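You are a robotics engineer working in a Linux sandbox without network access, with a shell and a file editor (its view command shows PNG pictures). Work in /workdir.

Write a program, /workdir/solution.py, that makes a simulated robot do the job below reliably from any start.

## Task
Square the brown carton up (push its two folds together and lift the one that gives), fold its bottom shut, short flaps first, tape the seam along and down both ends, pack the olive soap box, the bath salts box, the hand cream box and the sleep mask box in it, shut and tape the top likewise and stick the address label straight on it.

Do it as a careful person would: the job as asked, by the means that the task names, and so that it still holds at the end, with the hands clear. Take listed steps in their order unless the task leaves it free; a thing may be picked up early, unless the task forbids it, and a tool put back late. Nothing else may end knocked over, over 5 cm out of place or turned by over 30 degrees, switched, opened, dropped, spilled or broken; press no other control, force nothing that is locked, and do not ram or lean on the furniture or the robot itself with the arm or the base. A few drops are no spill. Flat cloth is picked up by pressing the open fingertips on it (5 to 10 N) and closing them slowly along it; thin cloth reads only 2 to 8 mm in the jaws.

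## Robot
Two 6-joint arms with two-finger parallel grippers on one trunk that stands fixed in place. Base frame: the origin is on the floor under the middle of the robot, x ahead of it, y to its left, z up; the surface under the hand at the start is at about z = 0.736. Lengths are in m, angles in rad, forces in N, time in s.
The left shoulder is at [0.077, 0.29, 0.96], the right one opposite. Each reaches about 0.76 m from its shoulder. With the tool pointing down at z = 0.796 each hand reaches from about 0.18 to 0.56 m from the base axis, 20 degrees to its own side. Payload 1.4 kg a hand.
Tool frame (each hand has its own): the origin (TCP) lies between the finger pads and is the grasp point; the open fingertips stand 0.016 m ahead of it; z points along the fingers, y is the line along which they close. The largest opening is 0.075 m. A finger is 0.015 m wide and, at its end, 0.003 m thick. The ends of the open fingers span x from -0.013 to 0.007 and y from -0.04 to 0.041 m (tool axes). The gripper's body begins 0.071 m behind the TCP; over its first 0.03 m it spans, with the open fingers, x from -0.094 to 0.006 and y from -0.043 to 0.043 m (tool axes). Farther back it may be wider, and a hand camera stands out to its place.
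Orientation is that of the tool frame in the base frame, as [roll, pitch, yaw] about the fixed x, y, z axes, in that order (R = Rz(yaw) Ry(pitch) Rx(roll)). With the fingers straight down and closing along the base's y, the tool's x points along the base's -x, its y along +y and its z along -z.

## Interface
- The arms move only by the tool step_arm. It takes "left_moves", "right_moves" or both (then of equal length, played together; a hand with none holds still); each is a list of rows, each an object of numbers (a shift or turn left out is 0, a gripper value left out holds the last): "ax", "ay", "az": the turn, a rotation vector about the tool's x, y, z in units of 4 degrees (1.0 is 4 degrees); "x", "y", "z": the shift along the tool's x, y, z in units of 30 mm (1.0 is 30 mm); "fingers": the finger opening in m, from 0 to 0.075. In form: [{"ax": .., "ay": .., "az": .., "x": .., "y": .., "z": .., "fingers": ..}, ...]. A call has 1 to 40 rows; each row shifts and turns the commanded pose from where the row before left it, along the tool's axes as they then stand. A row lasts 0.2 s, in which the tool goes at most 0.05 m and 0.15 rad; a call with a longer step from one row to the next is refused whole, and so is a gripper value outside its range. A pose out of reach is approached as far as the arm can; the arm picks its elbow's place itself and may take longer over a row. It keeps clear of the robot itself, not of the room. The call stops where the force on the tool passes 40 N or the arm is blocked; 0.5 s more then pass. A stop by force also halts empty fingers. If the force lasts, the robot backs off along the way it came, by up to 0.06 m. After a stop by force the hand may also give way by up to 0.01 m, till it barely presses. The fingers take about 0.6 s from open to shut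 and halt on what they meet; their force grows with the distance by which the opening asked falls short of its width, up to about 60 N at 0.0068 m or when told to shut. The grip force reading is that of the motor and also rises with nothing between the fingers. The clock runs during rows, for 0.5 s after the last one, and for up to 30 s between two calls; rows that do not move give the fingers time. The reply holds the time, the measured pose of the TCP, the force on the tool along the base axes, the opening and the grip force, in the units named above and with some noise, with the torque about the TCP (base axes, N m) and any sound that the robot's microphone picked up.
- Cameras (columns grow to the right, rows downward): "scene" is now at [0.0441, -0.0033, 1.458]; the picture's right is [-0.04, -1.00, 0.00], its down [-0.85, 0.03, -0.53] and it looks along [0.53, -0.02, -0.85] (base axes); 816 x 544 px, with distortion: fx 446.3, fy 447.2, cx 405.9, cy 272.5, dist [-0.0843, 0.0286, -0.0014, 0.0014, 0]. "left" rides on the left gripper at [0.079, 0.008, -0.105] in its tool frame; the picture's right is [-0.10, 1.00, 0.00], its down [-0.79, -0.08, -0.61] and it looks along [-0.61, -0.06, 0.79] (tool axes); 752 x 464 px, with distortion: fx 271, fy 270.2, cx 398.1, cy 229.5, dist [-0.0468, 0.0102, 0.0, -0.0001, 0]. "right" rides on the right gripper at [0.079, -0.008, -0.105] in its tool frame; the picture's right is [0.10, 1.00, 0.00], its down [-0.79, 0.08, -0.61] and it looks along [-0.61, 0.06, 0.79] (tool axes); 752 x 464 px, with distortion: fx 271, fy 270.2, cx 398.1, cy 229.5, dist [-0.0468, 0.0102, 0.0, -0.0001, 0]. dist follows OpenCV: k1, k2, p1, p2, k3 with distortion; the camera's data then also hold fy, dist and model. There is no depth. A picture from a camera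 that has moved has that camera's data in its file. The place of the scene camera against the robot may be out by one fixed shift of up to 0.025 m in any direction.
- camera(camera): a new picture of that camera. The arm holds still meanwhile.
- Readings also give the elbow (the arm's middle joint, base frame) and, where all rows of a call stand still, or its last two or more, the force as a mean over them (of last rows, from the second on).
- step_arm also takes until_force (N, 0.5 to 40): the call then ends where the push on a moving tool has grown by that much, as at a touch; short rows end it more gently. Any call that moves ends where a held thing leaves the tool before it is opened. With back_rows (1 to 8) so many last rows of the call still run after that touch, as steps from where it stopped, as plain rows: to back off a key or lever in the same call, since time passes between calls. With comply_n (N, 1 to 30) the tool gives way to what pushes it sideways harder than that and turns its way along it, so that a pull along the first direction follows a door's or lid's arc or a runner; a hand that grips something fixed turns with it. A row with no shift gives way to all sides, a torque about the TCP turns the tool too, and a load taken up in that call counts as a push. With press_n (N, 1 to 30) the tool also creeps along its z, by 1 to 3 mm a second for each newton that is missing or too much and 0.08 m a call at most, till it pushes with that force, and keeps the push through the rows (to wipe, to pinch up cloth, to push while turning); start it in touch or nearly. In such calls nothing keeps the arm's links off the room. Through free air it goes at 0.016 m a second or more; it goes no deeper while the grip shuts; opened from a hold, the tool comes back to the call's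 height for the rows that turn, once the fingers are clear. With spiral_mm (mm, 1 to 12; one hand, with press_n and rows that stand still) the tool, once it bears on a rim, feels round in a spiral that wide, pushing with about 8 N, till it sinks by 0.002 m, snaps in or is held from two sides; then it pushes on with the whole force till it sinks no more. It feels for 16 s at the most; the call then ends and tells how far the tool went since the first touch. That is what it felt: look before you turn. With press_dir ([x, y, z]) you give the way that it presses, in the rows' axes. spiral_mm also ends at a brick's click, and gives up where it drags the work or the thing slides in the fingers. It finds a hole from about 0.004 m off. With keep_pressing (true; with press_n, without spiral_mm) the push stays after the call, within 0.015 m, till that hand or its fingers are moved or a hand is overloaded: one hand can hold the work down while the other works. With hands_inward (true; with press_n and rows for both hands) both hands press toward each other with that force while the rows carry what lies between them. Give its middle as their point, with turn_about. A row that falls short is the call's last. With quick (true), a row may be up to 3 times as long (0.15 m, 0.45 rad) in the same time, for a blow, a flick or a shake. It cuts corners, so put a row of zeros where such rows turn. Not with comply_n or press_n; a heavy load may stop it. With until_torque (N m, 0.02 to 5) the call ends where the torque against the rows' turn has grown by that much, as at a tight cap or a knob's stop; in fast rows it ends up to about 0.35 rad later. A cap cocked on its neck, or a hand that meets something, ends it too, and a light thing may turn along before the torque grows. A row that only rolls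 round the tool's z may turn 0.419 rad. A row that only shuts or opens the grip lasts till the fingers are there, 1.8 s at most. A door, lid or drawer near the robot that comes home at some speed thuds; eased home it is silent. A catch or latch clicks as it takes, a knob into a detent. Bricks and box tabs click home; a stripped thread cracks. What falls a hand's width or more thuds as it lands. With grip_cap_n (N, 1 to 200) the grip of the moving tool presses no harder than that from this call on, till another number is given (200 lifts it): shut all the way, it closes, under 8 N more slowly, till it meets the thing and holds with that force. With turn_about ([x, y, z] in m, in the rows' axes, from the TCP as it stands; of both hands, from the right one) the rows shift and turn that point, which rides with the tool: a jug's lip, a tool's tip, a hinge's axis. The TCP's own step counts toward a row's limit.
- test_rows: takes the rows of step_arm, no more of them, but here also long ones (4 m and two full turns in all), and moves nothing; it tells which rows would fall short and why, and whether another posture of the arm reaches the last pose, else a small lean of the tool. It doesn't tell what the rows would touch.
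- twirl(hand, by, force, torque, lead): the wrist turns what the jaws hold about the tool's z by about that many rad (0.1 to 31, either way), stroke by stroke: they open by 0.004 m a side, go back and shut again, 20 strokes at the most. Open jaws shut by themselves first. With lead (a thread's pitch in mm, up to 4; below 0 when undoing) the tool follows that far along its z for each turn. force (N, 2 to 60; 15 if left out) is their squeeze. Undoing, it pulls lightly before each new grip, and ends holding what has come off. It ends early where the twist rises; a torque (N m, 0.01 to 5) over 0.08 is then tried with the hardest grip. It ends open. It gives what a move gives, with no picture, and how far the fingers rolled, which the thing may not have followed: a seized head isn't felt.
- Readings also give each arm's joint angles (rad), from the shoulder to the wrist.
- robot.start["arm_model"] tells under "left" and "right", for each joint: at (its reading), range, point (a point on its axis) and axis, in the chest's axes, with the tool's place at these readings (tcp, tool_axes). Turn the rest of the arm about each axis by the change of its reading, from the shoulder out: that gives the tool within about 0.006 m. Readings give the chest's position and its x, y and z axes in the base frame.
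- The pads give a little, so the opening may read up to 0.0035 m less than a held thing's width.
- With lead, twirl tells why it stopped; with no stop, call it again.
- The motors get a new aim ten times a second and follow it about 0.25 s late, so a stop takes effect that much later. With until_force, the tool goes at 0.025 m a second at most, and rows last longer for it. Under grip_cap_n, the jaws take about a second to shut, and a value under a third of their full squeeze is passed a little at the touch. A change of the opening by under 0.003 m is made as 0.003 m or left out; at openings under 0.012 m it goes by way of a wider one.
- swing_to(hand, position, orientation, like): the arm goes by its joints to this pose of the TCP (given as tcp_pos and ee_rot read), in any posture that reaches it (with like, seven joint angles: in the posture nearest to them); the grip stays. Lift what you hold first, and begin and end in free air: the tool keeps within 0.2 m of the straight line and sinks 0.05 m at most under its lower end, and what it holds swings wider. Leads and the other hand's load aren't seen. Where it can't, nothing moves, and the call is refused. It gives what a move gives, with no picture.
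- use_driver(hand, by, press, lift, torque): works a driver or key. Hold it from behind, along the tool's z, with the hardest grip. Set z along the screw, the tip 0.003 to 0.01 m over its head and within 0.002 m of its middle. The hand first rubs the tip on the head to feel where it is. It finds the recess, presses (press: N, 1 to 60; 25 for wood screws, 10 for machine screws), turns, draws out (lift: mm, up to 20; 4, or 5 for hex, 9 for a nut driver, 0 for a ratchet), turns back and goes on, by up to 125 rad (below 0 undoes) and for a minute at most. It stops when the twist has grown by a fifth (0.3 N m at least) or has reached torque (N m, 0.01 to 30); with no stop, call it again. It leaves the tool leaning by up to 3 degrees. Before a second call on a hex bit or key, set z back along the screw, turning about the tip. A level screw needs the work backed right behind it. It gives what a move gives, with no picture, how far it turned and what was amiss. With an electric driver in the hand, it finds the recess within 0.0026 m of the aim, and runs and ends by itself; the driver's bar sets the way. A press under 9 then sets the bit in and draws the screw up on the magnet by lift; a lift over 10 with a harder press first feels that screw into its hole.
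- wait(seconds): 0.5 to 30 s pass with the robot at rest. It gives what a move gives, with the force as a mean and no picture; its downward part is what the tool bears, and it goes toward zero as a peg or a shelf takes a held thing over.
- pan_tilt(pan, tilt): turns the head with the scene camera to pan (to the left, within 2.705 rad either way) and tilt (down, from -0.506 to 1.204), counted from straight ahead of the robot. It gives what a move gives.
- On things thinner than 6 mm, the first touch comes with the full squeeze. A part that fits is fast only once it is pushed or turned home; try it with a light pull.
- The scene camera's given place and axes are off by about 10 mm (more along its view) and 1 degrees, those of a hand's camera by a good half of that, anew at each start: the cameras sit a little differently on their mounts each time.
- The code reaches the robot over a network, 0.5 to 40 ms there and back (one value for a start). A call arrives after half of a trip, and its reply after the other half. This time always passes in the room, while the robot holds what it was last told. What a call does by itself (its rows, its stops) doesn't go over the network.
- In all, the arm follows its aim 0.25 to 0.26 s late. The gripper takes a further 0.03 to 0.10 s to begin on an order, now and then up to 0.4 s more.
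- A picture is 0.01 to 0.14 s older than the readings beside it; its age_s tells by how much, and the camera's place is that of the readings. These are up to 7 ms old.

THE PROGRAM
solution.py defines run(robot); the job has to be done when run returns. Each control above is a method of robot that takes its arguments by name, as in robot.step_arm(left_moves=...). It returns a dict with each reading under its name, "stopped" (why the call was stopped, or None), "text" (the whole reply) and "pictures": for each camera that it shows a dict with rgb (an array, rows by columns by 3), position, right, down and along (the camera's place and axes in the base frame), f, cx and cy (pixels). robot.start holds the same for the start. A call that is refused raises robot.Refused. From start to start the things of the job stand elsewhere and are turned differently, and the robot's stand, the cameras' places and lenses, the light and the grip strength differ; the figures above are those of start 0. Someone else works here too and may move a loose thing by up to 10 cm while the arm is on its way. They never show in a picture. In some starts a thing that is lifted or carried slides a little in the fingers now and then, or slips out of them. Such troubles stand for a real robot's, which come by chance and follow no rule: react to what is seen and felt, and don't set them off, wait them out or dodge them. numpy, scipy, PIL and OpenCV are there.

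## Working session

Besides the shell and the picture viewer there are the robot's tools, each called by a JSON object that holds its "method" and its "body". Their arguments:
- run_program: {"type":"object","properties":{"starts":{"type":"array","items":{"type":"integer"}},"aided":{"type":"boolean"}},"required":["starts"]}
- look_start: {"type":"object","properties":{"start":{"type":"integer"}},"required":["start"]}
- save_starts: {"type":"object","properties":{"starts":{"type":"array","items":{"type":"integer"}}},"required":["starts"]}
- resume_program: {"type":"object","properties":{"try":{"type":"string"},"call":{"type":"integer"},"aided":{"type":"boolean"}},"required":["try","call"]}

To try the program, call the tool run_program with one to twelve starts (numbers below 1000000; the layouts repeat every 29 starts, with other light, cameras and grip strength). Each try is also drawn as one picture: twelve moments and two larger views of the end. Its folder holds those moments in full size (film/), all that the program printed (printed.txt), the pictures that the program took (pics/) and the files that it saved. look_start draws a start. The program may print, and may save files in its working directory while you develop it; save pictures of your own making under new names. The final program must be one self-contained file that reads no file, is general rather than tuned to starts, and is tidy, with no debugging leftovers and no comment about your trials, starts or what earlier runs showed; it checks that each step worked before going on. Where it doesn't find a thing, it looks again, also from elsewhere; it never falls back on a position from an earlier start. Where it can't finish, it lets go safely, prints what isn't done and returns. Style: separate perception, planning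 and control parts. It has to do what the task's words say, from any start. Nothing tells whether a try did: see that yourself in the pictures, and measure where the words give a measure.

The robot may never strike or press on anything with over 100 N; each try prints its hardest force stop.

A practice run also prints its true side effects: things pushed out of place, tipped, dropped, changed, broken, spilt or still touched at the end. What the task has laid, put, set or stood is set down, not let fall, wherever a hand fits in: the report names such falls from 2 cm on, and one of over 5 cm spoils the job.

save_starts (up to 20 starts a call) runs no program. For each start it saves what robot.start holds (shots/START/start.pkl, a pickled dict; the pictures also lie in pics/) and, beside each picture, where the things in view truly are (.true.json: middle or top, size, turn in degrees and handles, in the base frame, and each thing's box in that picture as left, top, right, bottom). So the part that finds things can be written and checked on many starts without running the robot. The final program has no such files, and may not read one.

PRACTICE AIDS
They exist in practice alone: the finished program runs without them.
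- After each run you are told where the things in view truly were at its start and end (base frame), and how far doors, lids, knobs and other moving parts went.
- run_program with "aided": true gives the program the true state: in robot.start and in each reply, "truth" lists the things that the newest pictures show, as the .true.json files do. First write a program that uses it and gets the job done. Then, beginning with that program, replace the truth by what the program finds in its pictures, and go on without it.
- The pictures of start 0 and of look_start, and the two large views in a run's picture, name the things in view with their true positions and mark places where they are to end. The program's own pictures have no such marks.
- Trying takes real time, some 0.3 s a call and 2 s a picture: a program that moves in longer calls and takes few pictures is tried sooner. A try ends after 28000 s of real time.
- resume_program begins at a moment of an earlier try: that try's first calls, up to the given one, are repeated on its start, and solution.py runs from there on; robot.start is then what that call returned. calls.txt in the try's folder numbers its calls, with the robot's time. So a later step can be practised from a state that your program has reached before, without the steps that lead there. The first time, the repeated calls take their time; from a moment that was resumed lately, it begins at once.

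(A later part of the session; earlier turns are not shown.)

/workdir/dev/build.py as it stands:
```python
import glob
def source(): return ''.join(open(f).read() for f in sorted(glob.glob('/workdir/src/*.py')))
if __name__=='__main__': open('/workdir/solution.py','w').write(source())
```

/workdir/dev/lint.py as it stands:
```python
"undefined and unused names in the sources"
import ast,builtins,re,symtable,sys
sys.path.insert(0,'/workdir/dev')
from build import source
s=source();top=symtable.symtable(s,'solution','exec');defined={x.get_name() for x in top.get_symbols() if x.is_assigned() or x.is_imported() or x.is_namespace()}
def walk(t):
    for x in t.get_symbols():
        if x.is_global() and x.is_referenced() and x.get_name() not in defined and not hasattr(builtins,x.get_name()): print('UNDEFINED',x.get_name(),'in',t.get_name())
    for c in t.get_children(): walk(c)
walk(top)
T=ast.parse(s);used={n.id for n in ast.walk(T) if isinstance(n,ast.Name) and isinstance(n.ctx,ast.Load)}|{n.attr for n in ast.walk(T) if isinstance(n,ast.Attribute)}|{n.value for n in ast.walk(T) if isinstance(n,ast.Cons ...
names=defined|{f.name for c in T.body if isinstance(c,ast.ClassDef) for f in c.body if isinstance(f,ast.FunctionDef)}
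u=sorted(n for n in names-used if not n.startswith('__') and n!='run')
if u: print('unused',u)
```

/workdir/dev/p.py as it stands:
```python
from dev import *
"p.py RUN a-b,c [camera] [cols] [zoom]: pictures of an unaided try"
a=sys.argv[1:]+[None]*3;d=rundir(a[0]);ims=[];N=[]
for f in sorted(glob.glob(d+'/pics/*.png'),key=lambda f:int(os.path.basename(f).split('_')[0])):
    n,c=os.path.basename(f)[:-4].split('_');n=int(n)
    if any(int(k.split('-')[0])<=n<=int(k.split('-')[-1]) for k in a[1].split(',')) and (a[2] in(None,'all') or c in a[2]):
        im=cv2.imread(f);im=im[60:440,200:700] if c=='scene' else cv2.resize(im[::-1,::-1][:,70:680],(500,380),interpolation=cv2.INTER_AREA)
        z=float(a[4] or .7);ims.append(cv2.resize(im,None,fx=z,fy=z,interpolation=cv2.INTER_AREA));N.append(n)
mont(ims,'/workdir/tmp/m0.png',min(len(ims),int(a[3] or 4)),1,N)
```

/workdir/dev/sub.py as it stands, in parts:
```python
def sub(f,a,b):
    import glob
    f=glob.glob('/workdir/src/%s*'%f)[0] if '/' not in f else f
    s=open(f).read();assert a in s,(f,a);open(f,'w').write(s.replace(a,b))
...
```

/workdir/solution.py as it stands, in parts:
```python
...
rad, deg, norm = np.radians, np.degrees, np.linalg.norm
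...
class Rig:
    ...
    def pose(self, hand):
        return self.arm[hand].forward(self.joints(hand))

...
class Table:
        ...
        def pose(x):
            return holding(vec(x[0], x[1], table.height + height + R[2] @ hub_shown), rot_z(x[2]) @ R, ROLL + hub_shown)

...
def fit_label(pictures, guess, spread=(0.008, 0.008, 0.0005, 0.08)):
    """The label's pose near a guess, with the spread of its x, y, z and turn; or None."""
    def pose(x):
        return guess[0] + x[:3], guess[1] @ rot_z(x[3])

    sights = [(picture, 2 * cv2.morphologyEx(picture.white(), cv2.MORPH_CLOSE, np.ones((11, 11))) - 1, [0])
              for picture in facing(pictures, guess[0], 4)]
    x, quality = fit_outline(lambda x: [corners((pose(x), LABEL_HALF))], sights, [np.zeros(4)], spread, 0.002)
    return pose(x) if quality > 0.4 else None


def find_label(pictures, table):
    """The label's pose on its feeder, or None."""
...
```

```bash
cd /workdir; sed -n 335,362p src/80_job.py; grep -n "fit_label\|def apart" src/*.py; grep -n "def apart" -A4 src/*.py; sed -n 766,790p src/60_moves.py; cat tmp/u2.py | head -50; ls -d */*129_start312* 2>/dev/null | head -2; cmp solution.py keep/solution_129.py && printf 'def run(robot):\n    print("time check")\n' > solution.py
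```

```text
            if trial.ease() > 0 or moves_left == 1:
                space = self.space(*handled)
                self.lay_box(name, (0.38, 0.2 if taker == "left" else -0.02), lambda box: taker in self.hands_for(box[0][0])
                             and Plan(space, packing(taker, box), trial.chosen).ease() > enough)
            else:
                self.find_carton(self.perform(self.plan(["carton"], *(shift for one in trials for shift in shifts(self.carton, one)))))

    def stick_label(self):
        if not self.label_hold:
            self.label_hold = self.work_on_carton(partial(take_label, label=self.label), "label")
        if self.rig.load["left"].source:
            hold = self.work_on_carton(partial(show_label, hold=self.label_hold), most_shifts=0)
            self.work_on_carton(partial(lay_label, hold=hold), most_shifts=0)
        self.find_carton(self.carton)
        goal = compose(self.carton.pose, LABEL_SPOT)
        label = self.find("label on the carton", partial(fit_label, guess=goal, spread=(0.015, 0.015, 0.0005, 0.1)), [goal[0]])
        self.work_on_carton(partial(smooth_label, label=label), most_shifts=0)
        self.rest()
        if apart(label, goal)[1] > rad(8):
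            print("The label is not straight.")

    def return_gun(self):
        self.move_gun(self.senses.gun_home)
        near(self.gun, self.senses.gun_home, "tape gun")

    def steps(self):
        return [("finding the things", self.survey), ("squaring the carton up", self.square_up),
                ("shutting and taping the bottom", self.seal), ("turning the carton over", self.turn_over),
src/00_base.py:128:def apart(a, b):
src/35_outlines.py:166:def fit_label(pictures, guess, spread=(0.008, 0.008, 0.0005, 0.08)):
src/35_outlines.py:181:    return fit_label(pictures, find_rectangle(grid, white - dark / 2, dark - white, LABEL_HALF)[0], (0.01, 0.01, 0.0005, 0.15))
src/45_senses.py:73:        return near(fit_label(self.pictures("scene", "left"), expected), expected, "label")
src/45_senses.py:76:        return fit_label(self.pictures("scene"), expected, (0.004, 0.004, 0.004, 0.1)) or expected
src/80_job.py:124:        if not self.label_hold or fit_label(self.senses.pictures(), self.label):
src/80_job.py:350:        label = self.find("label on the carton", partial(fit_label, guess=goal, spread=(0.015, 0.015, 0.0005, 0.1)), [goal[0]])
src/00_base.py:128:def apart(a, b):
src/00_base.py-129-    """Distance and angle between two poses."""
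src/00_base.py-130-    return norm(a[0] - b[0]), np.arccos(np.clip((np.sum(a[1] * b[1]) - 1) / 2, -1, 1))
src/00_base.py-131-
src/00_base.py-132-
def take_label(do, carton, label):
    """Peel the label off its feeder by its free end; gives the hold on it."""
    hold, pitch = (do.choose(-25, 0, 25), do.choose(-0.015, 0.0, 0.015)), do.choose(52, 65, 75)
    do.mind(0.25 * (box_gaps(stacked([carton.bounds()]), place(label, [(-0.13, -0.03, 0.0)])).min() - 0.05))
    do.among(carton.panels() + within_frame(label, [FEEDER]))
    do.travel(0.036, left=pinch(label, hold, -0.075, 0.002, pitch))
    label = do.see("label", label)
    for _ in range(4):
        at = partial(pinch, label, hold, pitch=pitch)
        do.move(0.012, settle=["left"], left=[at(-0.072, -0.003), at(-0.04, -0.003)])
        farther = do.nip("left")
        if not farther:
            break
        label = shifted(label, farther * label[1][:, 0])
    else:
        raise Unfinished("the left hand gets no grip on the label")
    do.move(0.004, left=at(-0.044, 0.017))
    do.move(0.008, left=at(-0.059, 0.057))
    do.move(0.015, left=at(-0.099, 0.137))
    do.bear("left", LABEL_LOAD)
    hold = 0.78 * hold[0], hold[1]    # as it comes off, the label swings toward the line of the fingers
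    do.ahead(lay_label, carton, hold)
    return hold


import sys;sys.path.insert(0,'/workdir/tmp')
from u1 import *
from dev import loadview
J=job('119_start1017',9)
R=rot_z(rad(-59));c=J.carton.at((vec(.565,-.113,J.carton.pose[0][2])-R@(0,.084,0),R));c0=J.carton;J.carton=c;J.hints=()
def why(p):
    print(round(1000*p.ease(),1),[(i,int(e.argmin()),round(1000*e.min())) for i,e in enumerate(p.rehearse().eases) if e.min()<0.003],[(k[:3],round(float(v),3)) for k,v in p.chosen.items()][-8:])
why(J.plan(['carton'],partial(lay_label,carton=c,hold=(0,0.014)),attempts=3))
why(J.plan(['carton'],partial(lay_label,carton=c0,hold=(0,0.014)),attempts=3))
p=J.plan(['carton','label'],*shifts(c,partial(take_label,label=J.label)),attempts=3);why(p);g=p.manoeuvre(Rehearsal(p.space,p.chosen,[],{}));print(g.pose[0],deg(heading(g.pose[1][:,0])))
run='129_start321'
V=[loadview(f) for f in sorted(glob.glob(rundir('119_start1017')+'/view_*.pkl'))[-3:]];qs=V[-1].q
P=[Picture(uview(J,run,n,c,qs,{'left':0,'right':0}),J.table.bare) for n,c in((801,'scene'),(802,'right'))]
print(J.label[0],fit_label(P,J.label),find_label(P,J.table))
runs/129_start312
```

{"method": "resume_program", "body": {"try": "129_start312", "call": 1, "aided": true}}

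```text
start 312: the program ran to its end; ended at 1 s after 0 calls; force stops 0; side effects: none; picture: runs/130_start312/film.png
truly, at the start (base frame, m): brown carton middle [0.45, -0.094, 0.739], turned -75.0 degrees; olive soap box middle [0.315, 0.116, 0.753], turned 32.0 degrees; brown carton inside top [0.407, -0.105, 0.821], turned -75.0 degrees; bath salts box middle [0.292, 0.351, 0.759], turned -117.0 degrees; hand cream box middle [0.513, 0.104, 0.753], turned -115.0 degrees; sleep mask box middle [0.419, 0.294, 0.751], turned -97.0 degrees; address label middle [0.609, 0.174, 0.812], turned -98.0 degrees; brown carton left bottom flap middle [0.358, -0.087, 0.746], turned to 0.0 degrees (shut 90.0, open 0.0); brown carton front bottom flap middle [0.361, -0.117, 0.739], turned to 0.0 degrees (shut 90.0, open 0.0); brown carton left wall middle [0.442, -0.065, 0.746], turned to 2.0 degrees (shut 90.0, open 0.0); brown carton back bottom flap middle [0.402, -0.272, 0.749], turned to 0.0 degrees (shut 90.0, open 0.0); brown carton left top flap middle [0.527, -0.042, 0.746], turned to 0.0 degrees (shut 90.0, open 0.0); brown carton front top flap middle [0.538, -0.07, 0.739], turned to 0.0 degrees (shut 90.0, open 0.0); brown carton back wall middle [0.491, -0.248, 0.749], turned to 178.0 degrees (shut 90.0, open 0.0); brown carton back top flap middle [0.579, -0.225, 0.749], turned to 0.0 degrees (shut 90.0, open 0.0); twine spool middle [0.409, 0.414, 0.779], turned -87.0 degrees
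truly, at the end (base frame, m): brown carton middle [0.45, -0.094, 0.739], turned -75.0 degrees; olive soap box middle [0.315, 0.116, 0.753], turned 32.0 degrees; brown carton inside top [0.407, -0.105, 0.821], turned -75.0 degrees; bath salts box middle [0.292, 0.351, 0.759], turned -117.0 degrees; hand cream box middle [0.513, 0.104, 0.753], turned -115.0 degrees; sleep mask box middle [0.419, 0.294, 0.751], turned -97.0 degrees; address label middle [0.609, 0.174, 0.812], turned -98.0 degrees; brown carton left bottom flap middle [0.358, -0.087, 0.746], turned to 0.0 degrees (shut 90.0, open 0.0); brown carton front bottom flap middle [0.361, -0.117, 0.739], turned to 0.0 degrees (shut 90.0, open 0.0); brown carton left wall middle [0.442, -0.065, 0.746], turned to 2.0 degrees (shut 90.0, open 0.0); brown carton back bottom flap middle [0.402, -0.272, 0.749], turned to 0.0 degrees (shut 90.0, open 0.0); brown carton left top flap middle [0.527, -0.042, 0.746], turned to 0.0 degrees (shut 90.0, open 0.0); brown carton front top flap middle [0.538, -0.07, 0.739], turned to 0.0 degrees (shut 90.0, open 0.0); brown carton back wall middle [0.491, -0.248, 0.749], turned to 178.0 degrees (shut 90.0, open 0.0); brown carton back top flap middle [0.579, -0.225, 0.749], turned to 0.0 degrees (shut 90.0, open 0.0); twine spool middle [0.409, 0.414, 0.779], turned -87.0 degrees
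truly, parts that move: brown carton left bottom flap turns from 90 (shut) to 0 (open) degrees: 0 at the start, 0 to 0 on the way, 0 at the end; brown carton front bottom flap turns from 90 (shut) to 0 (open) degrees: 0 at the start, 0 to 0 on the way, 0 at the end; brown carton left wall turns from 90 (shut) to 0 (open) degrees: 2 at the start, 2 to 2 on the way, 2 at the end; brown carton back bottom flap turns from 90 (shut) to 0 (open) degrees: 0 at the start, 0 to 0 on the way, 0 at the end; brown carton left top flap turns from 90 (shut) to 0 (open) degrees: 0 at the start, 0 to 0 on the way, 0 at the end; brown carton front top flap turns from 90 (shut) to 0 (open) degrees: 0 at the start, 0 to 0 on the way, 0 at the end; brown carton back wall turns from 90 (shut) to 0 (open) degrees: 178 at the start, 178 to 178 on the way, 178 at the end; brown carton back top flap turns from 90 (shut) to 0 (open) degrees: 0 at the start, 0 to 0 on the way, 0 at the end
time check
```

```bash
cd /workdir; cat dev/sub.py | head -20; sed -n 66,78p src/45_senses.py; grep -n "^def near" -A8 src/*.py; grep -n "^def shifts" -A12 src/*.py; sed -n 814,840p src/60_moves.py
```

```text
def sub(f,a,b):
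    import glob
    f=glob.glob('/workdir/src/%s*'%f)[0] if '/' not in f else f
    s=open(f).read();assert a in s,(f,a);open(f,'w').write(s.replace(a,b))
def between(f,a,b,new):
    import glob
    f=glob.glob('/workdir/src/%s*'%f)[0] if '/' not in f else f
    s=open(f).read();i=s.index(a);j=s.index(b,i+1) if b else len(s);open(f,'w').write(s[:i]+new+s[j:])
    def box(self, expected, name, half, hand, may_be_hidden=False):
        """One of the goods, from close by. It is sought first where it should be: shaded board may have its colour."""
        find = partial(find_goods, name, self.pictures("scene", hand), self.table, (expected, half), False)
        box = find(about=expected[0]) or find()
        return expected if may_be_hidden and not box else near(found(box, name)[0], expected, name)

    def label(self, expected):
        return near(fit_label(self.pictures("scene", "left"), expected), expected, "label")

    def held_label(self, expected):
        return fit_label(self.pictures("scene"), expected, (0.004, 0.004, 0.004, 0.1)) or expected

    def calibrate(self, views, flat):
src/45_senses.py:10:def near(seen, expected, name):
src/45_senses.py-11-    """A pose that was seen, unless the thing has been moved."""
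src/45_senses.py-12-    if np.max(np.divide(apart(found(seen, name), expected), (0.035, 0.3))) > 1:
src/45_senses.py-13-        raise Unfinished("the %s is not where it was" % name)
src/45_senses.py-14-    return seen
src/45_senses.py-15-
src/45_senses.py-16-
src/45_senses.py-17-def doubts_at_rest(carton):
src/45_senses.py-18-    rigid = carton.shut(LOWER) or carton.flaps[UPPER, LEFT] > 0.9
src/60_moves.py:634:def shifts(carton, following):
src/60_moves.py-635-    """The manoeuvres that move the carton, as it now is, to where another can follow."""
src/60_moves.py-636-    if not carton.stands():
src/60_moves.py-637-        ways = [shift_flat] if carton.angle < rad(17) else []
src/60_moves.py-638-    elif carton.shut(UPPER):
src/60_moves.py-639-        ways = [shift_shut]
src/60_moves.py-640-    else:
src/60_moves.py-641-        ways = [partial(shift_open, wall=wall) for wall in range(4) if carton.flaps[UPPER, wall] < rad(62 if wall in SIDES else 30)]
src/60_moves.py-642-    return [partial(way, carton=carton, following=following) for way in ways]
src/60_moves.py-643-
src/60_moves.py-644-
src/60_moves.py-645-# ---- Packing
src/60_moves.py-646-
def lay_label(do, carton, hold):
    """Lay the label on the near half of the top and dab its far end down."""
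    pitch, R = do.choose(52, 60, 66), dabbing(do)

    def goal():
        return compose(carton.pose, LABEL_SPOT)

    def at(*points):
        return [pinch(goal(), hold, x, z, pitch) for x, z in points]

    do.among(carton.panels())
    do.bear("left", LABEL_LOAD)
    do.travel(0.045, right=above(dabs(goal(), R, 0.12)[0], 0.035))
    do.travel(left=at((-0.013, 0.11))[0])
    carton = do.see("carton", carton)
    do.bear("left", Load())
    do.move(0.01, left=at((-0.013, 0.062), (-0.029, 0.04), (-0.038, 0.012)))
    do.move(0.015, right=dabs(goal(), R, 0.04, 0.015)[:-1])
    do.release("left", 0.014)
    do.move(0.01, left=at((-0.075, 0.018), (-0.13, 0.06)))
    do.move(0.015, right=above(dabs(goal(), R, 0.015)[0], 0.03))


def smooth_label(do, carton, label):
    way = dabs(label, dabbing(do), 0.045, 0.022, 0.0, -0.022, -0.045)
    do.among(carton.panels())
    do.travel(0.045, right=above(way[0], 0.02))
```

```bash
cd /workdir; cat > tmp/e.py <<'E'
import sys;sys.path.insert(0,'/workdir/dev')
from sub import *
sub('35',"    return pose(x) if quality > 0.4 else None\n\n\ndef find_label","    return pose(x) if quality > 0.4 and norm(x[:3]) < 0.05 else None\n\n\ndef find_label")
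sub('80','partial(take_label, label=self.label), "label")','partial(take_label, label=self.label), "label", most_shifts=3)')
E
python3 tmp/e.py; python3 dev/build.py; python3 dev/lint.py; wc solution.py; grep -n "^def shift_shut" -A32 src/60_moves.py; grep -n "    def slide" -A22 src/70_perform.py; grep -n "^def dabbing" -A14 src/60_moves.py
```

```text
  3230  19937 166146 solution.py
606:def shift_shut(do, carton, following):
607-    """Slide the carton, whose upper end is shut, to where a manoeuvre can follow."""
608-    goal = spot(do, carton.pose[0][2], -115, -80, -35)
609-    way = [blend(carton.pose, goal, t)[:2] for t in (1 / 3, 2 / 3, 1)]
610-    for pose in way:
611-        do.fit_in(pose, CARTON_BALLS, FEET)
612-    slide_carton(do, carton, (carton.pose, vec(END, SHORT / 2 + BOARD, TOP)), way)
613-    do.ahead(following, carton.at(goal))
614-    return carton.at(goal)
615-
616-
617-def shift_open(do, carton, following, wall):
618-    """Take the open carton by the flap of a wall, and draw it to where a manoeuvre can follow."""
619-    hand = "left" if wall in (LEFT, NEAR) else "right"
620-    own = vec(do.choose(-0.42, -0.1, 0.3) * (LONG, SHORT)[wall % 2], 0.0, FLAP - 0.018), tool(0, do.choose(-35, 15, 75), 180 * (wall >= FAR))
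621-
622-    def grip(carton):
623-        return compose(carton.flap(wall), own)
624-
625-    do.among(carton.panels())
626-    do.travel(0.04, **{hand: backed(grip(carton), 0.06)})
627-    carton = do.see("carton", carton)
628-    do.among(carton.panels())
629-    do.move(0.015, **{hand: grip(carton)})
630-    do.take(hand, BOARD)
631-    return draw(do, carton, hand, grip, following, -115, -80, -30)
632-
633-
634-def shifts(carton, following):
635-    """The manoeuvres that move the carton, as it now is, to where another can follow."""
636-    if not carton.stands():
637-        ways = [shift_flat] if carton.angle < rad(17) else []
638-    elif carton.shut(UPPER):
804:def dabbing(do):
805-    """The right hand's rotation for dabbing, in the label's axes."""
806-    return tool(do.choose(-22, 0, 22), -do.choose(5, 25, 45), 180)
807-
808-
809-def dabs(label, R, *places):
810-    """The right hand's poses as it dabs the label down at some places along it."""
811-    return [touching(label, (x, 0.0, z), label[1] @ R, -force * UP) for x in places for z, force in ((0.014, 0), (0, 0), (0, 7), (0.014, 0))]
812-
813-
814-def lay_label(do, carton, hold):
815-    """Lay the label on the near half of the top and dab its far end down."""
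816-    pitch, R = do.choose(52, 60, 66), dabbing(do)
817-
818-    def goal():
```

```bash
cd /workdir; timeout 300 python3 tmp/u2.py 2>&1 | cut -c1-400 | tail -12; grep -n "^def run" -B32 -A25 src/80_job.py
```

```text
-7.6 [(0, 3, -8), (1, 11, -1), (12, 11, 1)] [((52, 60, 66), 64.045), ((-22, 0, 22), -22.0), ((5, 25, 45), 23.802)]
-19.1 [(0, 3, -19), (1, 11, -13), (11, 11, -9), (12, 11, -14)] [((52, 60, 66), 65.993), ((-22, 0, 22), -21.643), ((5, 25, 45), 13.692)]
9.0 [] [((0, 20, 42), 9.074), ((-90, 0, 90), 43.515), ((-25, 0, 25), 12.776), ((-0.015, 0.0, 0.015), -0.001), ((52, 65, 75), 65.0), ((52, 60, 66), 60.795), ((-22, 0, 22), -1.37), ((5, 25, 45), 29.599)]
[ 0.4901 -0.1537  0.789 ] -82.44531604714336
[0.6445 0.1738 0.8126] None (array([ 0.9216, -0.3168,  0.8151]), array([[ 0.9454, -0.3259,  0.    ],
       [ 0.3259,  0.9454,  0.    ],
       [ 0.    ,  0.    ,  1.    ]]))
349-        goal = compose(self.carton.pose, LABEL_SPOT)
350-        label = self.find("label on the carton", partial(fit_label, guess=goal, spread=(0.015, 0.015, 0.0005, 0.1)), [goal[0]])
351-        self.work_on_carton(partial(smooth_label, label=label), most_shifts=0)
352-        self.rest()
353-        if apart(label, goal)[1] > rad(8):
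354-            print("The label is not straight.")
355-
356-    def return_gun(self):
357-        self.move_gun(self.senses.gun_home)
358-        near(self.gun, self.senses.gun_home, "tape gun")
359-
360-    def steps(self):
361-        return [("finding the things", self.survey), ("squaring the carton up", self.square_up),
362-                ("shutting and taping the bottom", self.seal), ("turning the carton over", self.turn_over),
363-                *(("packing the " + name, partial(self.pack, name)) for name in GOODS),
364-                ("shutting and taping the top", self.seal), ("sticking the label on", self.stick_label),
365-                ("putting the tape gun back", self.return_gun)]
366-
367-    def carry_out(self, name, step):
368-        """Try a step until it is done; gives whether it is."""
369-        for self.attempt in range(ATTEMPTS):
370-            try:
371-                if self.attempt and self.carton:
372-                    self.find_all()
373-                    self.right_gun()
374-                step()
375-                return True
376-            except Unfinished as trouble:
377-                print("Trouble with %s: %s." % (name, trouble))
378-        return False
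379-
380-
381:def run(robot):
382-    rig = Rig(robot)
383-    job = Job(rig, Senses(rig))
384-    undone = list(itertools.dropwhile(lambda step: job.carry_out(*step), job.steps()))
385-    if len(undone) > 1 and job.senses.gun_home and job.carry_out(*undone[-1]):
386-        undone.pop()
387-    print("Not done: %s." % ", ".join(name for name, _ in undone) if undone else "All done.")
```

```bash
cd /workdir; grep -n "^def slide_carton" -A34 src/60_moves.py; grep -n "^def spot" -A8 src/60_moves.py; cat runs/129_start321/printed.txt | head -20; cat tmp/p.py; grep -n "^def show_label" -A13 src/60_moves.py
```

```text
56:def slide_carton(do, carton, box, way):
57-    points = {hand: (-SIDE[hand] * do.choose(0.2, 0.65, 0.85), do.choose(-0.7, 0.0, 0.7)) for hand in HANDS}
58-    slide(do, box, way, points, partial(do.see, "carton", carton))
59-
60-
61-# ---- Squaring the carton up
62-
63-def shift_flat(do, carton, following):
64-    """Slide the flat carton to where a manoeuvre can follow."""
65-    flat = flat_of(carton)
66-    goal = spot(do, flat[0][2], -120, -90, -60)
67-    bulge = vec(do.choose(-0.1, 0.0, 0.1), do.choose(-0.1, 0.0, 0.1), 0.0)
68-    way = [shifted(blend(flat, goal, t)[:2], 4 * t * (1 - t) * bulge) for t in np.linspace(0, 1, 6)[1:]]
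69-    for pose in way:
70-        do.fit_in(pose, FLAT_BALLS, FEET * 0.6)
71-    slide_carton(do, carton, (flat, FLAT_HALF * (1, 1, 1.6)), way)
72-    do.ahead(following, carton.moved(flat, goal))
73-    return carton.moved(flat, goal)
74-
75-
76-def open_up(do, carton, depths, forces):
77-    """Push the flat carton's folds together and lift the right one until the walls stand; gives it as it then lies.
78-
79-    It gives only if the fingertips meet its folds just under their seams, by `depths`. So the hands lean, and each rests its
80-    idle finger on something: the right one on the carton, which tips its left fold up, and the left one on the table."""
81-    flat, across = flat_of(carton), {"left": do.choose(-8, 0, 28), "right": do.choose(-8, 0, 18)}
82-    heights = {"left": 0.0091 - depths["left"] - 0.008 * rad(abs(across["left"])),
83-               "right": 0.0048 + depths["right"] + 0.004 * rad(abs(across["right"]))}     # tip over tip
84-    leans = {"left": [do.choose(28, 32, 36)] * 2, "right": [19, do.choose(19, 21, 30)]}
85-    opening = {hand: heights[hand] / np.sin(rad(leans[hand][0])) / np.cos(rad(across[hand])) for hand in HANDS}
86-    offset, raised = dict.fromkeys(HANDS, np.zeros(3)), 0.0106 - depths["left"]
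87-
88-    def tip(hand, x, z=raised, force=(0, 0, 0), angle=0.0):
89-        R = slanting(flat, SIDE[hand] * np.interp(angle, (0, 7), leans[hand]), across[hand], -90)
90-        return shifted(touching(flat, (x, 0.0, z), R, force, TIP - opening[hand] / 2 * Y), offset[hand])
24:def spot(do, height, *yaws):
25-    """A level pose between the arms, for the carton."""
26-    return vec(do.choose(0.3, 0.42, 0.62), do.choose(-0.32, -0.16, 0.0), height), rot_z(rad(do.choose(*yaws)))
27-
28-
29-def load_of(grip, balls, weight, centre=(0.0, 0.0, 0.0), point=None):
30-    """The load of a hand whose pose is `grip` in the frame of the thing that it holds."""
31-    return Load(np.column_stack([local(grip, balls[:, :3]), balls[:, 3]]), weight, local(grip, centre), TIP if point is None else local(grip, point))
32-
Trouble with sticking the label on: the arms have no room for it.
Trouble with sticking the label on: the arms have no room for it.
Trouble with sticking the label on: the arms have no room for it.
Trouble with sticking the label on: the arms have no room for it.
Trouble with sticking the label on: the arms have no room for it.
Trouble with sticking the label on: the arms have no room for it.
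Trouble with sticking the label on: the arms have no room for it.
Trouble with sticking the label on: the arms have no room for it.
Not done: sticking the label on.
"p.py RUN_startS a b camera cols zoom [crop]: montage of the pictures of an unaided try"
import sys,glob,os,cv2
sys.path.insert(0,'/workdir/tmp');from mont import mont
d,a,b,cam,cols,z=sys.argv[1:7];x0,y0,x1,y1=map(int,(sys.argv[7] if len(sys.argv)>7 else '0,0,999,999').split(','))
F=[(int(os.path.basename(f).split('_')[0]),f) for c in cam.split(',') for f in glob.glob('/workdir/runs/%s/pics/*_%s.png'%(d,c))]
F=sorted(x for x in F if int(a)<=x[0]<=int(b))
mont([cv2.resize(cv2.imread(f)[y0:y1,x0:x1],None,fx=float(z),fy=float(z),interpolation=cv2.INTER_AREA if float(z)<1 else cv2.INTER_CUBIC) for n,f in F],'/workdir/tmp/m0.png',int(cols),1,[n for n,f in F])
791:def show_label(do, carton, hold):
792-    """Show the label to the scene camera, in front of the carton; gives the hold that is seen."""
793-    top = place(carton.pose, (do.choose(-0.05, 0.0, 0.05), 0.0, TOP))
794-    R = rot_z(heading(top - EYE)) @ rot_y(-np.arccos(unit(EYE - top)[2]))
795-    label = top + do.choose(0.15, 0.25, 0.4) * (EYE - top), R @ rot_z(rad(do.choose(-110, -70, -30))) @ rot_y(rad(do.choose(0, 10, 35)))
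796-    grip = pinch(label, hold, -0.039, 0.0, 90 + DROOP)
797-    do.among(carton.panels())
798-    do.bear("left", LABEL_LOAD)
799-    do.travel(left=grip)
800-    tip, R = compose(invert(do.see("held_label", label)), (place(grip, TIP), grip[1]))
801-    return deg(heading(R[:, 2])), tip[1]
802-
803-
804-def dabbing(do):
```

```bash
cd /workdir; sed -n 33,55p src/60_moves.py; tail -60 runs/129_start321/calls.txt | cut -c1-110 | head -5; ls runs/129_start321/pics | sort -n | tail -48 | tr '\n' ' '
```

```text
def slide(do, box, way, points, look, force=4):
    """Slide a box through some poses under closed fingertips, which press on these points of its top, given as shares of its size."""
    pose, points = box[0], {hand: vec(*point, 1.0) * box[1] for hand, point in points.items()}
    R = {hand: tool(do.choose(-110, -15 - 45 * SIDE[hand], 80), do.choose(0, 20, 42), do.choose(-90, 0, 90)) for hand in points}

    def tips(pose, lift, force, before=None):
        do.among([(pose, box[1])])
        drag = {hand: 0.4 * level(place(pose, points[hand]) - place(before, points[hand]) + 1e-6) if before else 0 * UP for hand in points}
        return {hand: pushing(touching(pose, points[hand] + lift * UP, R[hand]), force * (drag[hand] - UP)) for hand in points}

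    do.mind(*(0.05 * (R[hand][2, 0] + 0.4 * abs(R[hand][2, 1]) + 0.25) for hand in points))   # the tips' camera side is slippery
    do.travel(0.0, **tips(pose, 0.025, 0))
    look()
    for share in (0, 1):
        do.move(0.012, **tips(pose, 0, share * force))
    for before, pose in zip([pose] + way, way):
        do.move(0.012, **tips(before, 0, force, blend(before, pose, -0.1)))
        do.move(0.012, **tips(pose, 0, force, before))
    for lift in (0, 0.03):
        do.move(0.012, **tips(pose, lift, 0))


762 1403.3 s camera
763 1407.7 s step_arm
764 1407.7 s camera
765 1407.8 s camera
766 1408.1 s camera
821_scene.json 821_scene.png 822_right.json 822_right.png 823_scene.json 823_scene.png 824_right.json 824_right.png 825_scene.json 825_scene.png 826_right.json 826_right.png 827_scene.json 827_scene.png 828_right.json 828_right.png 829_scene.json 829_scene.png 830_right.json 830_right.png 831_scene.json 831_scene.png 832_right.json 832_right.png 833_scene.json 833_scene.png 834_right.json 834_right.png 835_scene.json 835_scene.png 836_right.json 836_right.png 837_scene.json 837_scene.png 838_right.json 838_right.png 839_scene.json 839_scene.png 840_right.json 840_right.png 844_scene.json 844_scene.png 845_right.json 845_right.png 853_scene.json 853_scene.png 854_right.json 854_right.png 
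```

```bash
cd /workdir; python3 dev/build.py; python3 dev/lint.py; cp solution.py keep/solution_131.py; rm -rf keep/src_131; cp -r src keep/src_131; python3 -c "import solution; print(solution.run)"; df -h /workdir | tail -1
```

```text
<function run at 0x7f69892237e0>
/dev/vda        252G   56G   26G  69% /
```

{"method": "run_program", "body": {"starts": [345,350,324,325,326,327,328,329,330,331,332,333]}}

```text
start 345: the program ran to its end; ended at 1206 s after 648 calls; force stops 0; side effects: none; picture: runs/131_start345/film.png
truly, at the start (base frame, m): brown carton middle [0.463, -0.106, 0.735], turned -90.0 degrees; olive soap box middle [0.316, 0.056, 0.748], turned -87.0 degrees; brown carton inside top [0.419, -0.106, 0.817], turned -90.0 degrees; bath salts box middle [0.342, 0.287, 0.753], turned 131.0 degrees; hand cream box middle [0.391, 0.167, 0.748], turned -179.0 degrees; sleep mask box middle [0.483, 0.236, 0.746], turned 81.0 degrees; address label middle [0.589, 0.086, 0.808], turned -99.0 degrees; brown carton front bottom flap middle [0.372, -0.106, 0.735], turned to 0.0 degrees (shut 90.0, open 0.0); brown carton left bottom flap middle [0.376, -0.076, 0.742], turned to 0.0 degrees (shut 90.0, open 0.0); brown carton back bottom flap middle [0.372, -0.266, 0.745], turned to 0.0 degrees (shut 90.0, open 0.0); brown carton left wall middle [0.463, -0.076, 0.742], turned to 2.0 degrees (shut 90.0, open 0.0); brown carton back wall middle [0.464, -0.266, 0.745], turned to 178.0 degrees (shut 90.0, open 0.0); brown carton front top flap middle [0.555, -0.106, 0.735], turned to 0.0 degrees (shut 90.0, open 0.0); brown carton left top flap middle [0.551, -0.076, 0.742], turned to 0.0 degrees (shut 90.0, open 0.0); brown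 carton back top flap middle [0.555, -0.266, 0.745], turned to 0.0 degrees (shut 90.0, open 0.0); twine spool middle [0.429, 0.353, 0.777], turned -88.0 degrees
truly, at the end (base frame, m): brown carton middle [0.487, -0.13, 0.786], turned -58.0 degrees; address label middle [0.395, -0.191, 0.838], turned -146.0 degrees; brown carton right top flap middle [0.456, -0.235, 0.832], turned to 90.0 degrees (shut 90.0, open 0.0); brown carton back top flap middle [0.384, -0.198, 0.836], turned to 90.2 degrees (shut 90.0, open 0.0); brown carton right wall middle [0.478, -0.269, 0.786], turned to 89.1 degrees (shut 90.0, open 0.0); red tape gun middle [0.576, -0.519, 0.762], turned -11.0 degrees; note pad middle [0.456, -0.717, 0.739], turned -96.0 degrees; brown carton back wall middle [0.35, -0.219, 0.786], turned to 90.9 degrees (shut 90.0, open 0.0); brown carton front top flap middle [0.453, -0.152, 0.836], turned to 90.2 degrees (shut 90.0, open 0.0)
truly, parts that move: brown carton front bottom flap turns from 90 (shut) to 0 (open) degrees: 0 at the start, -3.5 to 90.3 on the way, 90 at the end; brown carton left bottom flap turns from 90 (shut) to 0 (open) degrees: 0 at the start, -39.1 to 132.2 on the way, 89.7 at the end; brown carton back bottom flap turns from 90 (shut) to 0 (open) degrees: 0 at the start, -1.5 to 90.3 on the way, 90 at the end; brown carton left wall turns from 90 (shut) to 0 (open) degrees: 2 at the start, 2 to 131.1 on the way, 89.1 at the end; brown carton back wall turns from 90 (shut) to 0 (open) degrees: 178 at the start, 48.9 to 178 on the way, 90.9 at the end; brown carton front top flap turns from 90 (shut) to 0 (open) degrees: 0 at the start, 0 to 90.3 on the way, 90.2 at the end; brown carton left top flap turns from 90 (shut)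 to 0 (open) degrees: 0 at the start, -3.5 to 133.8 on the way, 90 at the end; brown carton back top flap turns from 90 (shut) to 0 (open) degrees: 0 at the start, -2.6 to 90.3 on the way, 90.2 at the end
All done.

start 350: the program ran to its end; ended at 1604 s after 865 calls; force stops 0; side effects: none; picture: runs/131_start350/film.png
truly, at the start (base frame, m): brown carton middle [0.534, -0.117, 0.742], turned -97.0 degrees; olive soap box middle [0.438, 0.154, 0.756], turned 140.0 degrees; brown carton inside top [0.489, -0.112, 0.824], turned -97.0 degrees; bath salts box middle [0.462, 0.265, 0.761], turned -42.0 degrees; hand cream box middle [0.529, 0.102, 0.756], turned -77.0 degrees; sleep mask box middle [0.625, 0.311, 0.754], turned -54.0 degrees; address label middle [0.644, 0.173, 0.816], turned -111.0 degrees; brown carton left bottom flap middle [0.451, -0.077, 0.749], turned to 0.0 degrees (shut 90.0, open 0.0); brown carton front bottom flap middle [0.443, -0.106, 0.742], turned to 0.0 degrees (shut 90.0, open 0.0); brown carton back bottom flap middle [0.423, -0.265, 0.752], turned to 0.0 degrees (shut 90.0, open 0.0); twine spool middle [0.523, 0.396, 0.783], turned -86.0 degrees; brown carton left wall middle [0.537, -0.087, 0.749], turned to 2.0 degrees (shut 90.0, open 0.0); brown carton back wall middle [0.514, -0.276, 0.752], turned to 178.0 degrees (shut 90.0, open 0.0); label feeder middle [0.668, 0.164, 0.778], turned -111.0 degrees; brown carton left top flap middle [0.624, -0.098, 0.749], turned to 0.0 degrees (shut 90.0, open 0.0); brown carton front top flap middle [0.624, -0.128, 0.742], turned to 0.0 degrees (shut 90.0, open 0.0)
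truly, at the end (base frame, m): brown carton middle [0.55, -0.196, 0.793], turned -80.0 degrees; address label middle [0.437, -0.222, 0.845], turned -169.0 degrees; brown carton right top flap middle [0.481, -0.28, 0.84], turned to 90.0 degrees (shut 90.0, open 0.0); brown carton right wall middle [0.487, -0.32, 0.793], turned to 89.8 degrees (shut 90.0, open 0.0); brown carton back top flap middle [0.428, -0.217, 0.843], turned to 90.2 degrees (shut 90.0, open 0.0); brown carton back wall middle [0.388, -0.224, 0.793], turned to 90.2 degrees (shut 90.0, open 0.0); brown carton front top flap middle [0.509, -0.203, 0.843], turned to 90.2 degrees (shut 90.0, open 0.0); note pad middle [0.588, -0.672, 0.747], turned -94.0 degrees; brown carton left top flap middle [0.457, -0.14, 0.84], turned to 90.0 degrees (shut 90.0, open 0.0)
truly, parts that move: brown carton left bottom flap turns from 90 (shut) to 0 (open) degrees: 0 at the start, -41.6 to 131.4 on the way, 89.7 at the end; brown carton front bottom flap turns from 90 (shut) to 0 (open) degrees: 0 at the start, -3.3 to 90.3 on the way, 90 at the end; brown carton back bottom flap turns from 90 (shut) to 0 (open) degrees: 0 at the start, -1.5 to 90.3 on the way, 90 at the end; brown carton left wall turns from 90 (shut) to 0 (open) degrees: 2 at the start, 2 to 135 on the way, 89.8 at the end; brown carton back wall turns from 90 (shut) to 0 (open) degrees: 178 at the start, 45 to 178 on the way, 90.2 at the end; brown carton left top flap turns from 90 (shut) to 0 (open) degrees: 0 at the start, -0.5 to 132.6 on the way, 90 at the end; brown carton front top flap turns from 90 (shut) to 0 (open) degrees: 0 at the start, -0.1 to 90.3 on the way, 90.2 at the end; brown carton back top flap turns from 90 (shut) to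 0 (open) degrees: 0 at the start, -2.4 to 90.3 on the way, 90.2 at the end
Trouble with packing the olive soap box: an arm was stopped: stopped in row 5 (right hand): the held thing left the tool; the commanded pose is now the measured one.
All done.

start 324: the program ran to its end; ended at 1339 s after 703 calls; force stops 0; side effects: none; picture: runs/131_start324/film.png
truly, at the start (base frame, m): brown carton middle [0.502, -0.065, 0.738], turned -82.0 degrees; olive soap box middle [0.446, 0.149, 0.752], turned 52.0 degrees; brown carton inside top [0.458, -0.071, 0.819], turned -82.0 degrees; bath salts box middle [0.442, 0.331, 0.757], turned -39.0 degrees; hand cream box middle [0.545, 0.127, 0.752], turned 59.0 degrees; sleep mask box middle [0.636, 0.297, 0.75], turned -110.0 degrees; address label middle [0.663, 0.133, 0.811], turned -83.0 degrees; brown carton left bottom flap middle [0.412, -0.048, 0.744], turned to 0.0 degrees (shut 90.0, open 0.0); brown carton front bottom flap middle [0.412, -0.078, 0.738], turned to 0.0 degrees (shut 90.0, open 0.0); brown carton left wall middle [0.498, -0.035, 0.744], turned to 2.0 degrees (shut 90.0, open 0.0); brown carton back bottom flap middle [0.434, -0.236, 0.747], turned to 0.0 degrees (shut 90.0, open 0.0); brown carton back wall middle [0.525, -0.224, 0.747], turned to 178.0 degrees (shut 90.0, open 0.0); brown carton left top flap middle [0.585, -0.023, 0.744], turned to 0.0 degrees (shut 90.0, open 0.0); brown carton front top flap middle [0.593, -0.053, 0.738], turned to 0.0 degrees (shut 90.0, open 0.0); twine spool middle [0.547, 0.37, 0.783], turned -92.0 degrees; brown carton back top flap middle [0.615, -0.211, 0.747], turned to 0.0 degrees (shut 90.0, open 0.0)
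truly, at the end (base frame, m): brown carton middle [0.534, -0.126, 0.788], turned -56.0 degrees; address label middle [0.439, -0.189, 0.841], turned -142.0 degrees; note pad middle [0.492, -0.699, 0.742], turned -100.0 degrees; brown carton right top flap middle [0.506, -0.232, 0.835], turned to 90.0 degrees (shut 90.0, open 0.0); brown carton back top flap middle [0.433, -0.196, 0.839], turned to 90.2 degrees (shut 90.0, open 0.0); brown carton back wall middle [0.399, -0.218, 0.788], turned to 90.8 degrees (shut 90.0, open 0.0); brown carton right wall middle [0.528, -0.265, 0.788], turned to 89.2 degrees (shut 90.0, open 0.0); red tape gun middle [0.639, -0.45, 0.765], turned -4.0 degrees
truly, parts that move: brown carton left bottom flap turns from 90 (shut) to 0 (open) degrees: 0 at the start, -42.3 to 130.5 on the way, 89.7 at the end; brown carton front bottom flap turns from 90 (shut) to 0 (open) degrees: 0 at the start, -3.1 to 90.3 on the way, 90 at the end; brown carton left wall turns from 90 (shut) to 0 (open) degrees: 2 at the start, 2 to 132.4 on the way, 89.2 at the end; brown carton back bottom flap turns from 90 (shut) to 0 (open) degrees: 0 at the start, -1.4 to 90.3 on the way, 90 at the end; brown carton back wall turns from 90 (shut) to 0 (open) degrees: 178 at the start, 47.6 to 178 on the way, 90.8 at the end; brown carton left top flap turns from 90 (shut) to 0 (open) degrees: 0 at the start, -3.3 to 126.7 on the way, 90 at the end; brown carton front top flap turns from 90 (shut) to 0 (open) degrees: 0 at the start, -0.5 to 90.3 on the way, 90.2 at the end; brown carton back top flap turns from 90 (shut) to 0 (open) degrees: 0 at the start, -3.1 to 90.3 on the way, 90.2 at the end
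All done.

start 325: the program ran to its end; ended at 1561 s after 840 calls; force stops 0; side effects: none; picture: runs/131_start325/film.png
truly, at the start (base frame, m): brown carton middle [0.443, -0.179, 0.744], turned -72.0 degrees; olive soap box middle [0.492, 0.085, 0.756], turned -105.0 degrees; brown carton inside top [0.401, -0.193, 0.826], turned -72.0 degrees; bath salts box middle [0.337, 0.239, 0.761], turned -109.0 degrees; hand cream box middle [0.563, 0.266, 0.756], turned -83.0 degrees; sleep mask box middle [0.467, 0.19, 0.754], turned -73.0 degrees; address label middle [0.65, 0.01, 0.817], turned -68.0 degrees; brown carton left bottom flap middle [0.351, -0.178, 0.751], turned to 0.0 degrees (shut 90.0, open 0.0); brown carton front bottom flap middle [0.357, -0.207, 0.744], turned to 0.0 degrees (shut 90.0, open 0.0); brown carton left wall middle [0.434, -0.15, 0.751], turned to 2.0 degrees (shut 90.0, open 0.0); brown carton left top flap middle [0.517, -0.123, 0.751], turned to 0.0 degrees (shut 90.0, open 0.0); brown carton back bottom flap middle [0.406, -0.359, 0.753], turned to 0.0 degrees (shut 90.0, open 0.0); twine spool middle [0.447, 0.334, 0.789], turned -89.0 degrees; brown carton front top flap middle [0.53, -0.151, 0.744], turned to 0.0 degrees (shut 90.0, open 0.0); brown carton back wall middle [0.493, -0.331, 0.753], turned to 178.0 degrees (shut 90.0, open 0.0); brown carton back top flap middle [0.58, -0.303, 0.753], turned to 0.0 degrees (shut 90.0, open 0.0)
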